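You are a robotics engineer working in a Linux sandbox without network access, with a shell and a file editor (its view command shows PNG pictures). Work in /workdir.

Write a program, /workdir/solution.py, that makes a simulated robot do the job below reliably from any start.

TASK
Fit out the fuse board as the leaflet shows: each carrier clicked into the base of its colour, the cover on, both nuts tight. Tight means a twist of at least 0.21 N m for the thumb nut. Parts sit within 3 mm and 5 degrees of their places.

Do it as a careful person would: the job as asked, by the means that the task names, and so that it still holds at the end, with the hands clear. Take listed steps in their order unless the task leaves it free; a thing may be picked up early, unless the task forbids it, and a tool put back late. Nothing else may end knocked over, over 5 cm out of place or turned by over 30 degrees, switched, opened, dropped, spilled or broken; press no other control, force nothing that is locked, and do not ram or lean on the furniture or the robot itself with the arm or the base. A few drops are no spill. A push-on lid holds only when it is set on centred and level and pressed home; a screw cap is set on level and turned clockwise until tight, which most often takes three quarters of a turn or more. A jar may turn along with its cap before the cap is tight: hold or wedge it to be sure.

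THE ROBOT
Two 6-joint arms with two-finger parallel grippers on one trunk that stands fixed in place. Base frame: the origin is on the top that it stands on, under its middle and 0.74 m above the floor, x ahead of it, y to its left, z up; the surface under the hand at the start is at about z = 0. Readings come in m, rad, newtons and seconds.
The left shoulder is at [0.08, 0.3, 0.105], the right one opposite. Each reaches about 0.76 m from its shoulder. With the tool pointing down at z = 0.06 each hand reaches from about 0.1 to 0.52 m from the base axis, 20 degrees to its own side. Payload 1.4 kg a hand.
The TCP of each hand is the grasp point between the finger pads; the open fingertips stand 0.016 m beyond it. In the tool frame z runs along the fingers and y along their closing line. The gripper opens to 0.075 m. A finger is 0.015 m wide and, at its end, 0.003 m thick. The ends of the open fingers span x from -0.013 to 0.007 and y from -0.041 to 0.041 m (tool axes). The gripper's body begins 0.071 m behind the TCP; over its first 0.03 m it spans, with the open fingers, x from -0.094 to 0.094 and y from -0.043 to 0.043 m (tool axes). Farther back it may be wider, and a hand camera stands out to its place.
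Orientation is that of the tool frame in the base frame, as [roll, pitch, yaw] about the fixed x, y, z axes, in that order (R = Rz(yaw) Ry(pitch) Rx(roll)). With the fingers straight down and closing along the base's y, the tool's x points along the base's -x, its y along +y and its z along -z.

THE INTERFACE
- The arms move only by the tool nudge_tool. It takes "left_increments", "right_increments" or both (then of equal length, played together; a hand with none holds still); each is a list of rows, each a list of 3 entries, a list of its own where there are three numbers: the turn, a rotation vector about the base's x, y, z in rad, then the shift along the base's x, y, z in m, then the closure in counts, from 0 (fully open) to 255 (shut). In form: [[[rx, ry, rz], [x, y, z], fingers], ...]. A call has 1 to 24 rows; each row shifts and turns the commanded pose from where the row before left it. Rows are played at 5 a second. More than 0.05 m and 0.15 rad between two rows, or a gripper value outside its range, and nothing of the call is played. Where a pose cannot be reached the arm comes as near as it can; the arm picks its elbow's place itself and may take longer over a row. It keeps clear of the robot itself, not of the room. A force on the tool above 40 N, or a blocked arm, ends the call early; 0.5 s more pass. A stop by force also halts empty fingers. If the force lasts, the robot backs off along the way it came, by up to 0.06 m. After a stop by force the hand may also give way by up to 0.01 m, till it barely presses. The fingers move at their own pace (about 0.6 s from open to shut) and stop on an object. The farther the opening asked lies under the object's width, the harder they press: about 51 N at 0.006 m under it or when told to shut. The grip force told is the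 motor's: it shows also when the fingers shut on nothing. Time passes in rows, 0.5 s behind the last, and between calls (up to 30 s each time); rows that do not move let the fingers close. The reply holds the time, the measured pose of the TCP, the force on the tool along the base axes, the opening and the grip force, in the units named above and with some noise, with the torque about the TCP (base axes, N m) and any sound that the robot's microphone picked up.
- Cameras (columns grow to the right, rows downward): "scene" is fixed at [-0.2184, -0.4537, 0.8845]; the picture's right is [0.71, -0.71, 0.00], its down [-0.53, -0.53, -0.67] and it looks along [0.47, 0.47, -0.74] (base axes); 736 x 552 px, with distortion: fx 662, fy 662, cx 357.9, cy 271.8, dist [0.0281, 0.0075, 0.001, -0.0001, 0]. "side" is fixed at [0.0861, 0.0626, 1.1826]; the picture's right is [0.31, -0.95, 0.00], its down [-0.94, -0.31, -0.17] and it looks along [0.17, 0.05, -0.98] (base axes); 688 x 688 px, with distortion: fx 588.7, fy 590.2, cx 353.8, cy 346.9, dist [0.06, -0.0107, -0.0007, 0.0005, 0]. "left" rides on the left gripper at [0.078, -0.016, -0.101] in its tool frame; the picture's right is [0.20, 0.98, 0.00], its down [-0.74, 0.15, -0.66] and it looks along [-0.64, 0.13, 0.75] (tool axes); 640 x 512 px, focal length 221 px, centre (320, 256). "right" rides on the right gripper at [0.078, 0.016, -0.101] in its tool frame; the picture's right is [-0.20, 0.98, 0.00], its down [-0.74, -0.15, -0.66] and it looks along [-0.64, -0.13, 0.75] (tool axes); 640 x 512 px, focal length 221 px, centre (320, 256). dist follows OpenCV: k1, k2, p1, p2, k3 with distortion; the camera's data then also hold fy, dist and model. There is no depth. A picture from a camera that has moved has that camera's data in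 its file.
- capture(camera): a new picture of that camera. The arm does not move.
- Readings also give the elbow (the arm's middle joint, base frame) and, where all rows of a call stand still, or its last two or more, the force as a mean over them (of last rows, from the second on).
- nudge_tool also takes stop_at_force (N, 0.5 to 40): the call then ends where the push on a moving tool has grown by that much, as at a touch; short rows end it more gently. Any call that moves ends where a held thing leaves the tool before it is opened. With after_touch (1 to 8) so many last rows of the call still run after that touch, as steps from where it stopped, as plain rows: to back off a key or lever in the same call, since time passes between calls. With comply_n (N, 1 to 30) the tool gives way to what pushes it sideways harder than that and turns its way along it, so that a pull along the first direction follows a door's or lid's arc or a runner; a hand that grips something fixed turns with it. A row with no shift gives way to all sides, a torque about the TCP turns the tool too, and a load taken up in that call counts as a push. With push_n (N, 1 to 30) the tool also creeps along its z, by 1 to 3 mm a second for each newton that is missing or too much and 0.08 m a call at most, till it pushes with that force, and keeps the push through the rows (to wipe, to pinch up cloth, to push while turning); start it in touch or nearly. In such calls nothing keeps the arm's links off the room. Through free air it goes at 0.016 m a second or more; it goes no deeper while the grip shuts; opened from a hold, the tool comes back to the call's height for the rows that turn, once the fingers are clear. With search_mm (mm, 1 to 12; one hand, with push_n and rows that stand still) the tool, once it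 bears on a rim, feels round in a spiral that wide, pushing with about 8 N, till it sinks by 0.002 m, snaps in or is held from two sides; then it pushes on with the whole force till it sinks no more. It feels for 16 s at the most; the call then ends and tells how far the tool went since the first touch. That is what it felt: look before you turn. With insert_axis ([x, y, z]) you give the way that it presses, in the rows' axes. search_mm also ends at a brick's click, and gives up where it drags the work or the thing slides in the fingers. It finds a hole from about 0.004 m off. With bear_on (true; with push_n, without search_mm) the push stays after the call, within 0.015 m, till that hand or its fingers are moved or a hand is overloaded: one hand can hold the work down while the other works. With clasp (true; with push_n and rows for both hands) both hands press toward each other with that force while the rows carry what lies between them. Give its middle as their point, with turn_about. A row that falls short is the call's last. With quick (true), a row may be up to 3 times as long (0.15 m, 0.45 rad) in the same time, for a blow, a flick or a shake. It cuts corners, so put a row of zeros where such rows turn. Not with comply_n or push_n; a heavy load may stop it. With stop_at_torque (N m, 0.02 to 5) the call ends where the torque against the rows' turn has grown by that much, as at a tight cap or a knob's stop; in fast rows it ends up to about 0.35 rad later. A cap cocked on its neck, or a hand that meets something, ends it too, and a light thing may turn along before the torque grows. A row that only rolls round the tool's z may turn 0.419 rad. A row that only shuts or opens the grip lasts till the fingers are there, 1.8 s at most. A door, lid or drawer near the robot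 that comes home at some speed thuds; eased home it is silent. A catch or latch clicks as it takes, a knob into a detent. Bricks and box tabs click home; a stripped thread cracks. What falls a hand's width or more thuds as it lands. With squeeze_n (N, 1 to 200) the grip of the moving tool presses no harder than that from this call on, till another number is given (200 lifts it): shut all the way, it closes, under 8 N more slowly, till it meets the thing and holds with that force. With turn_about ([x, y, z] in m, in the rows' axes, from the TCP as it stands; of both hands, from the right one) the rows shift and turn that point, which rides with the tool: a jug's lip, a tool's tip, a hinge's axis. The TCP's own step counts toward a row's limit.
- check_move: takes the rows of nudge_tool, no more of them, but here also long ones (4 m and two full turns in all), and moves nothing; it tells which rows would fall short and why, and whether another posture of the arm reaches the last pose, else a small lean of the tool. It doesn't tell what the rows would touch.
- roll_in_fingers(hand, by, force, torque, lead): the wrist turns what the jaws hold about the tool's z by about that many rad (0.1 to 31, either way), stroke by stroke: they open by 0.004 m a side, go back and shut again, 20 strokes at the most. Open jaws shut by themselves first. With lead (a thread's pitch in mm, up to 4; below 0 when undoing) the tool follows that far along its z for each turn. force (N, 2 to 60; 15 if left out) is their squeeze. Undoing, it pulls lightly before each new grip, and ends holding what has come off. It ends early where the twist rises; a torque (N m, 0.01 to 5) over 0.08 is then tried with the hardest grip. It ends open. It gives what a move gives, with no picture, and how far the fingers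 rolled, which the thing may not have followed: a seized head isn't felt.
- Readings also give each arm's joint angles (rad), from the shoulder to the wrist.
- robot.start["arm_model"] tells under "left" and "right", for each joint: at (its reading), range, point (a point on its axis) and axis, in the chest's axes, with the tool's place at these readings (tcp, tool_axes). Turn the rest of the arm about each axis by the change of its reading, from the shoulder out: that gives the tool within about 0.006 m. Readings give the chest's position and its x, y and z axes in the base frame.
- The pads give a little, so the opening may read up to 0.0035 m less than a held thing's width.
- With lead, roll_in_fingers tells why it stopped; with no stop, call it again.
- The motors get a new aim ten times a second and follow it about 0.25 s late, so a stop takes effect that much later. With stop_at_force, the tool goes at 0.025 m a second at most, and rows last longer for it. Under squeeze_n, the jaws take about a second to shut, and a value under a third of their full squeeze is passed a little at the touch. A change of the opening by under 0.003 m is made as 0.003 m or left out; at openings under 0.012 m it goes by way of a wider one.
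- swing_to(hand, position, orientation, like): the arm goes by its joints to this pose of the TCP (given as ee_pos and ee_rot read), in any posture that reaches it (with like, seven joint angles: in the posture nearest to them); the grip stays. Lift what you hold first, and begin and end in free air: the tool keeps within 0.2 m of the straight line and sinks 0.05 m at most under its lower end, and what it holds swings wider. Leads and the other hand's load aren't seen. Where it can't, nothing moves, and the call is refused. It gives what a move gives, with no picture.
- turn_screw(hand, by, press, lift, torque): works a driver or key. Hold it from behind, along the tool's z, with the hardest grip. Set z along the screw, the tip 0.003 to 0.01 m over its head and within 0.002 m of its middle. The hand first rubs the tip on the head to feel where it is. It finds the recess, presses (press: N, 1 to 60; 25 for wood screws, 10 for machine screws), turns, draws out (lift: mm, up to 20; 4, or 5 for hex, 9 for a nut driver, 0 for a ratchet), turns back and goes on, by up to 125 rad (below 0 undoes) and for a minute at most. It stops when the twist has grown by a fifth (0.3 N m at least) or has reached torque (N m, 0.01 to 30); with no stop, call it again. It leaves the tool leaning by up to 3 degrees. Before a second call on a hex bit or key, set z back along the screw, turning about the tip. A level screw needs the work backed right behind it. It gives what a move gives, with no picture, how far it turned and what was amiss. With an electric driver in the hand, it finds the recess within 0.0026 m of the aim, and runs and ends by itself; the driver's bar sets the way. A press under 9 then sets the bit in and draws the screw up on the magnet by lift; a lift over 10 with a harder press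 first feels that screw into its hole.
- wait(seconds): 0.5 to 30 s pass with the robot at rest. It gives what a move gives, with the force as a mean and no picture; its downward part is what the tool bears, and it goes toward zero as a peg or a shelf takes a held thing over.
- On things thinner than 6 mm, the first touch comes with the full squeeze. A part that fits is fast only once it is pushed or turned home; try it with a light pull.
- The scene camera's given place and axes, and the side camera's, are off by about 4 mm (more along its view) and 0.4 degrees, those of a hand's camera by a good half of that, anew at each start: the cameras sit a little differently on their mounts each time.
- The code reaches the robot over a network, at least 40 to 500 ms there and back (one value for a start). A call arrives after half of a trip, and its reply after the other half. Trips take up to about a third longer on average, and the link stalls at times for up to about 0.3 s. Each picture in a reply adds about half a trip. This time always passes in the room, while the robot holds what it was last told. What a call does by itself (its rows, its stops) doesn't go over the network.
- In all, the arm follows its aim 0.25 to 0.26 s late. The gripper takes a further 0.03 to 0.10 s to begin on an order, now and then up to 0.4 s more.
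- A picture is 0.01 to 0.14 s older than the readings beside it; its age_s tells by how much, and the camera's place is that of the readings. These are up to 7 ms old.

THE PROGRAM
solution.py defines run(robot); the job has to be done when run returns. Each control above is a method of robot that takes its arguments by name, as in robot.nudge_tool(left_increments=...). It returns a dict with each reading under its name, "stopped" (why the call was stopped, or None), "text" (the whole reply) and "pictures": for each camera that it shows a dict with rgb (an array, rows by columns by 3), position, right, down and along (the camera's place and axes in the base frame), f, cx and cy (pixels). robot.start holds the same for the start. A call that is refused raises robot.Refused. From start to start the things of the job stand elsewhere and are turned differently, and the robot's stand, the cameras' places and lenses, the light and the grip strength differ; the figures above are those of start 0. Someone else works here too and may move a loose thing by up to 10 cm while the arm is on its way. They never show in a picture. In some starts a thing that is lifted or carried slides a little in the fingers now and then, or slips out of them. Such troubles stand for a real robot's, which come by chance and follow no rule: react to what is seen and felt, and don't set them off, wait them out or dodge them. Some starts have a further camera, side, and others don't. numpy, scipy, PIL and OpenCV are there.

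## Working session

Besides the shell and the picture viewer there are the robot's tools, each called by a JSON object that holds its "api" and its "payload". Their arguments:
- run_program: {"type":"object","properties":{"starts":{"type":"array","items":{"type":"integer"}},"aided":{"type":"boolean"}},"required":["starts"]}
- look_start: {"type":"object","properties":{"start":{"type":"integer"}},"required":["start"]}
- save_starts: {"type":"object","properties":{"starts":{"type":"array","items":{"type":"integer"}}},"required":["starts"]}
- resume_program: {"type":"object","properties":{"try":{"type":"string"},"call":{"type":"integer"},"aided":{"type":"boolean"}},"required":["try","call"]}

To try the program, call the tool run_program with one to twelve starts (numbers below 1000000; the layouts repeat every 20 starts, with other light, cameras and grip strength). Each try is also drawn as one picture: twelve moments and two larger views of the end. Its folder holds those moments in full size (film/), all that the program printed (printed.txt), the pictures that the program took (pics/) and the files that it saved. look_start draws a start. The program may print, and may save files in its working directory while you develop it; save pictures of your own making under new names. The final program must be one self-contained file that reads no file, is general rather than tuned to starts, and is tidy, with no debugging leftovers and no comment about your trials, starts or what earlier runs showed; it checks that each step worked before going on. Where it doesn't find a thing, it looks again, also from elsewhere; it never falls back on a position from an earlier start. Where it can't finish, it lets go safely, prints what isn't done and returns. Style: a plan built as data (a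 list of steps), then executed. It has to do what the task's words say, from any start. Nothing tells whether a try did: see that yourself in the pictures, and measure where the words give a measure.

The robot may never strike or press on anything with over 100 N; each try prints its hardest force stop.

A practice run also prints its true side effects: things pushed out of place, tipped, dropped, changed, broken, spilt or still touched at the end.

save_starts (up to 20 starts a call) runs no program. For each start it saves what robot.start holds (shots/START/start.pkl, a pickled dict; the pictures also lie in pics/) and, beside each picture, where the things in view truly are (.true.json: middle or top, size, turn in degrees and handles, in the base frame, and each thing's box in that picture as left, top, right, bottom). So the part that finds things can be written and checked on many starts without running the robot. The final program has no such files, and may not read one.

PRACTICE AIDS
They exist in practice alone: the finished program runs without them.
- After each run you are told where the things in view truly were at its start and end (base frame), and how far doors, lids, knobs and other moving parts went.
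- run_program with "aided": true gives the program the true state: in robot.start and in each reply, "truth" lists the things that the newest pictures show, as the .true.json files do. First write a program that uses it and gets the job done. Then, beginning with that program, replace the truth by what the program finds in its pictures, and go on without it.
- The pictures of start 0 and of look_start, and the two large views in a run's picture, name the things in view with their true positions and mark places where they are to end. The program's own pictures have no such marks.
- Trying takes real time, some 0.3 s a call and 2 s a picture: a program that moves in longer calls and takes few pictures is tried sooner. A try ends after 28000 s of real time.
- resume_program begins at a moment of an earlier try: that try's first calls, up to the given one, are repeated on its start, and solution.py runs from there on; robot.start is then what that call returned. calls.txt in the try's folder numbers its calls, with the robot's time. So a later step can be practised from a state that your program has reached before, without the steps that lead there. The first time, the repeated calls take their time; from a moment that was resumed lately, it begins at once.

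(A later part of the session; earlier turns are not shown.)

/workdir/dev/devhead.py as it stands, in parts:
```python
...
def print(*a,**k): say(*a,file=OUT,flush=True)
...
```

```bash
cd /workdir/dev; python ev.py /tmp/g1.png 347:0 341:1,2 340:0,5; python ev.py /tmp/g2.png 353:0,1,2,3,4; python ev.py /tmp/g3.png 347:1,2,3 355:1,3
```

```text
347 0 ['294', '613.9'] the blue base: the right hand was stopped 75
341 1 ['343', '660.0'] the yellow carrier: the right hand was stopped 87
341 2 ['586', '1096.3'] the cover: the left hand was stopped 136
340 0 ['81', '230.5'] the red base: the left hand was stopped 29
340 5 ['224', '559.6'] the yellow base: the left hand was stopped 56
353 0 ['351', '778.0'] the white carrier: the white carrier is not seen in the hand 87
353 1 ['358', '796.4'] the white carrier: the white carrier is not seen in the hand 88
353 2 ['362', '802.0'] the white carrier: the white carrier is not seen in the hand 89
353 3 ['366', '807.7'] the white carrier: the white carrier is not seen in the hand 90
353 4 ['575', '1233.1'] the black carrier: the black carrier is not seen in the hand 133
347 1 ['360', '753.5'] the blue base: the blue base is not seen in the hand 90
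347 2 ['396', '809.7'] the blue base: it does not go in 95
347 3 ['433', '867.4'] the blue base: it does not go in 100
355 1 ['272', '624.8'] the red carrier: the red carrier is not seen in the hand 72
355 3 ['478', '1096.6'] the green carrier: the green carrier is not seen in the hand 117
```

View /tmp/g1.png

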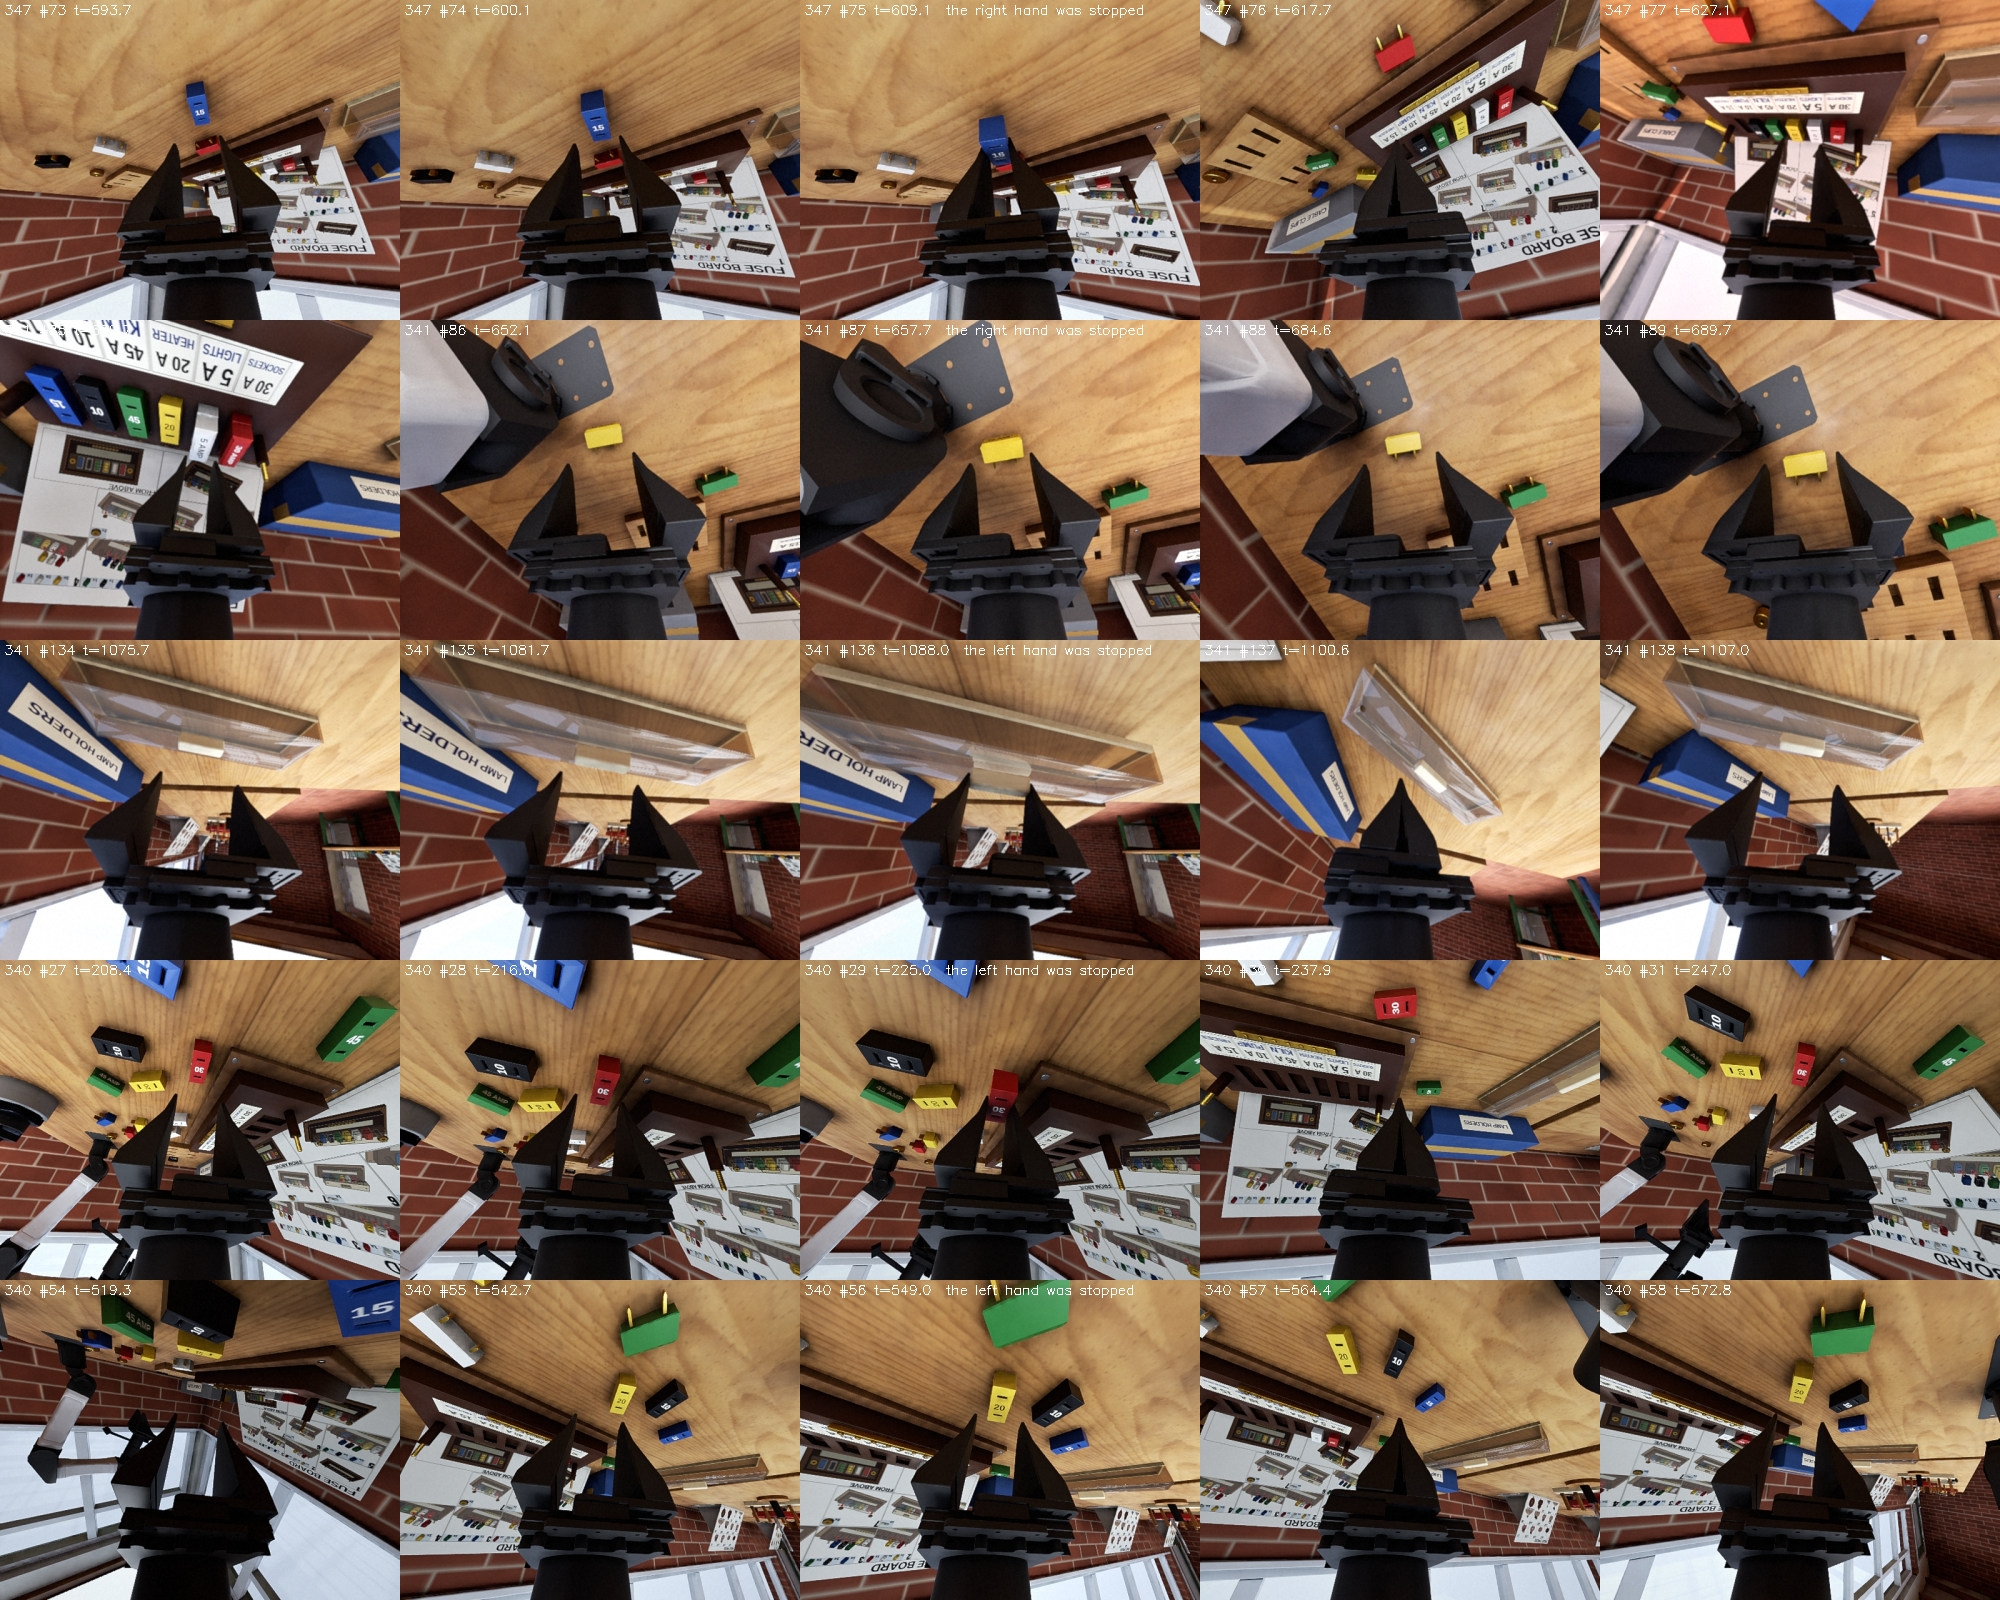

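View /tmp/g2.png

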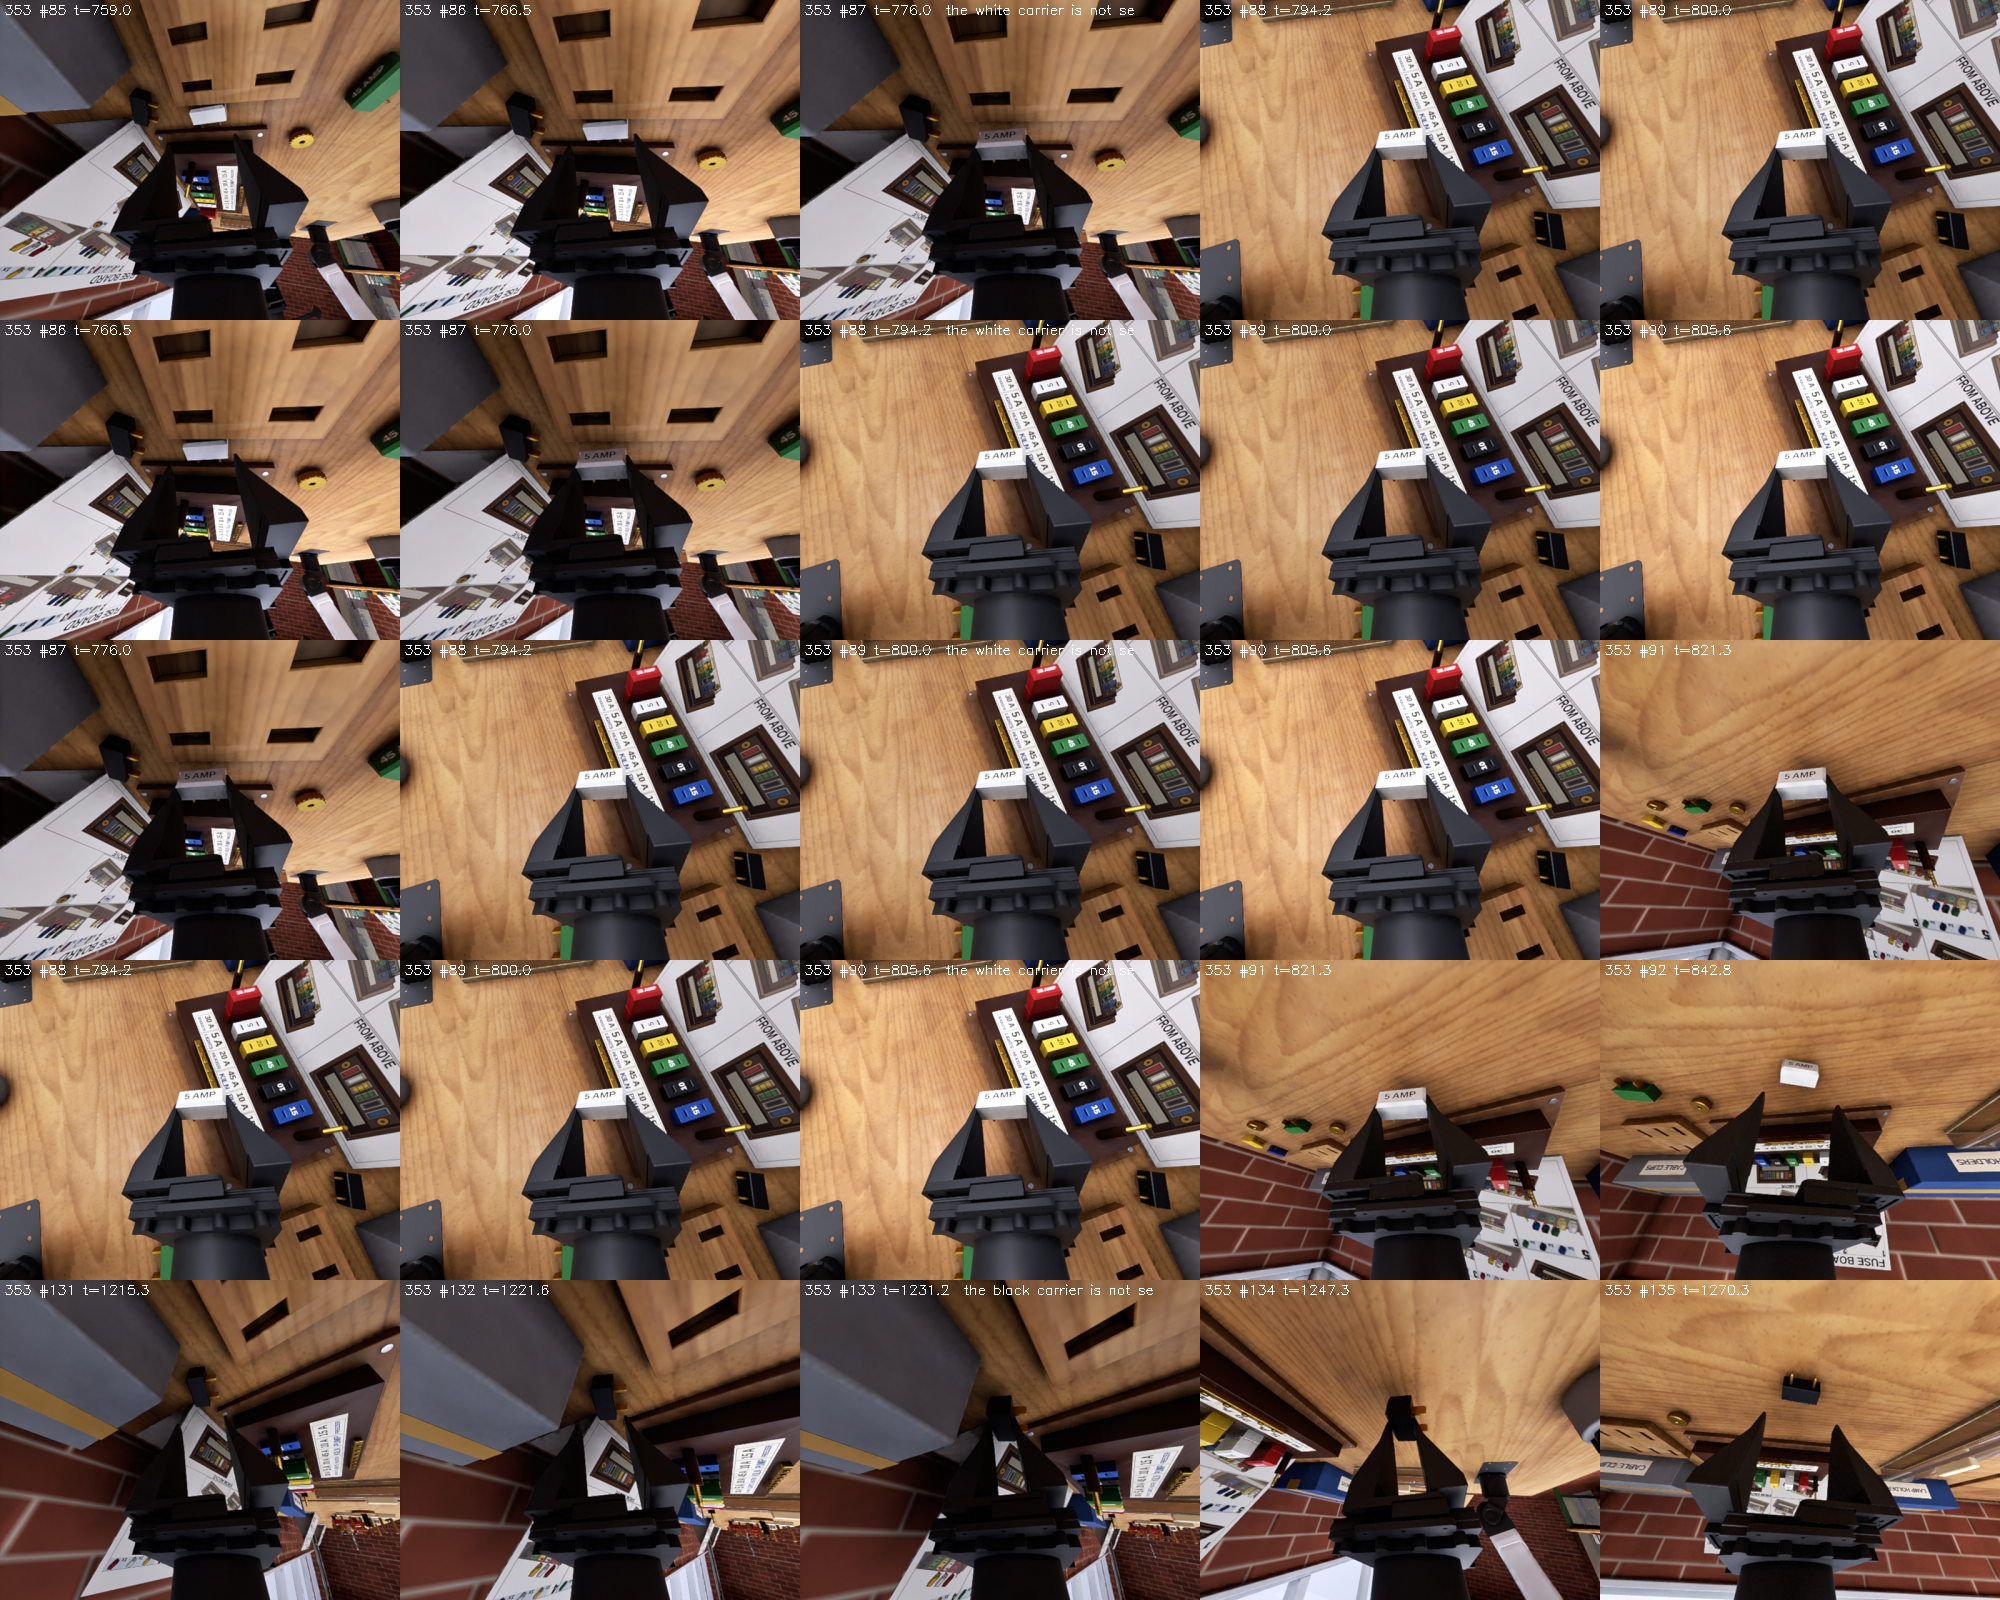

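View /tmp/g3.png

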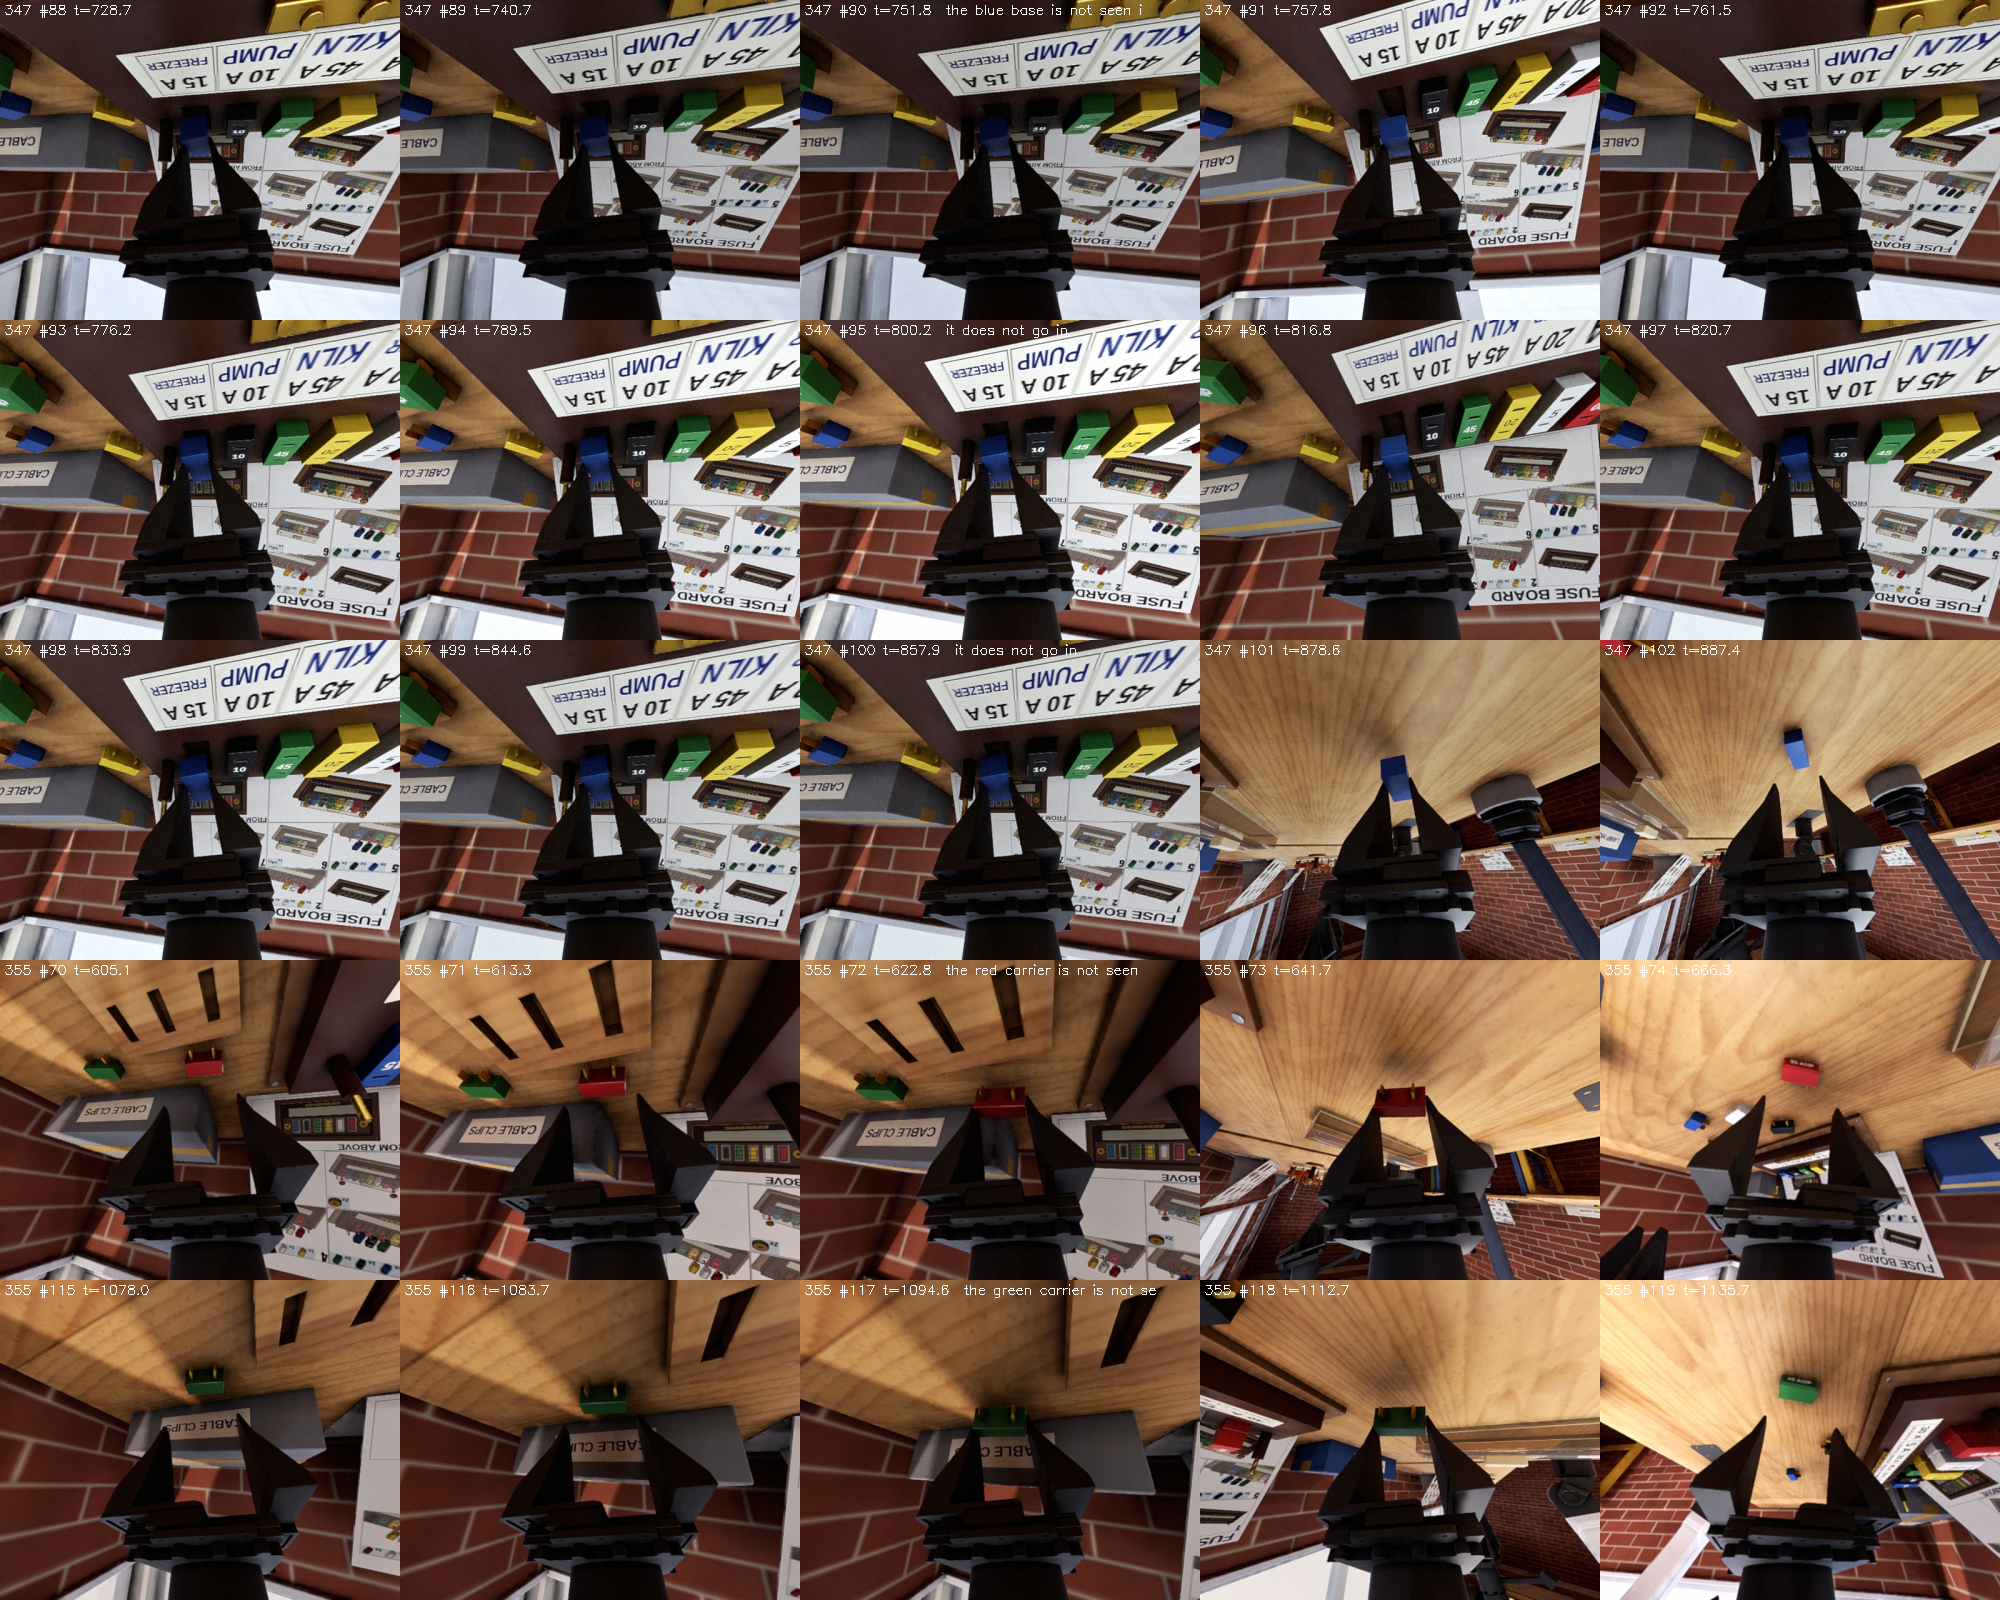

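```bash
cd /workdir/runs; ls 043_start341; head -3 043_start341/calls.txt; sed -n '336,348p;578,590p' 043_start341/calls.txt | cut -c1-220; for d in 043_*; do echo == $d; grep -i -E 'stop|force|left the|thud' $d/calls.txt | cut -c1-200 | grep -v -i 'torque' | head -8; done
```

```text
calls.txt
film
film.png
pics
printed.txt
solution.py
1 1.5 s nudge_tool
2 2.3 s swing_to
3 5.2 s nudge_tool
336 652.0 s nudge_tool
337 652.1 s capture
338 655.4 s nudge_tool
339 656.8 s nudge_tool
340 657.6 s swing_to
341 657.7 s capture
342 658.9 s nudge_tool
343 660.0 s wait
344 661.1 s wait
345 661.9 s swing_to
346 663.5 s nudge_tool
347 683.5 s nudge_tool
348 684.5 s nudge_tool
578 1081.6 s nudge_tool
579 1081.7 s capture
580 1083.2 s nudge_tool
581 1084.8 s nudge_tool
582 1086.3 s nudge_tool
583 1087.9 s nudge_tool
584 1088.0 s capture
585 1095.2 s nudge_tool
586 1096.3 s wait
587 1097.1 s swing_to
588 1098.2 s wait
589 1100.5 s nudge_tool
590 1100.6 s capture
== 043_start340
== 043_start341
== 043_start342
== 043_start343
== 043_start345
== 043_start347
== 043_start353
== 043_start354
== 043_start355
== 043_start357
```

```bash
cd /workdir; wc -l solution.py; grep -n -i -E 'open\(|truth|imwrite|pickle|start [0-9]|trial' solution.py | head; python -c "import ast;ast.parse(open('solution.py').read());print('ok')"
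```

```text
2318 solution.py
ok
```

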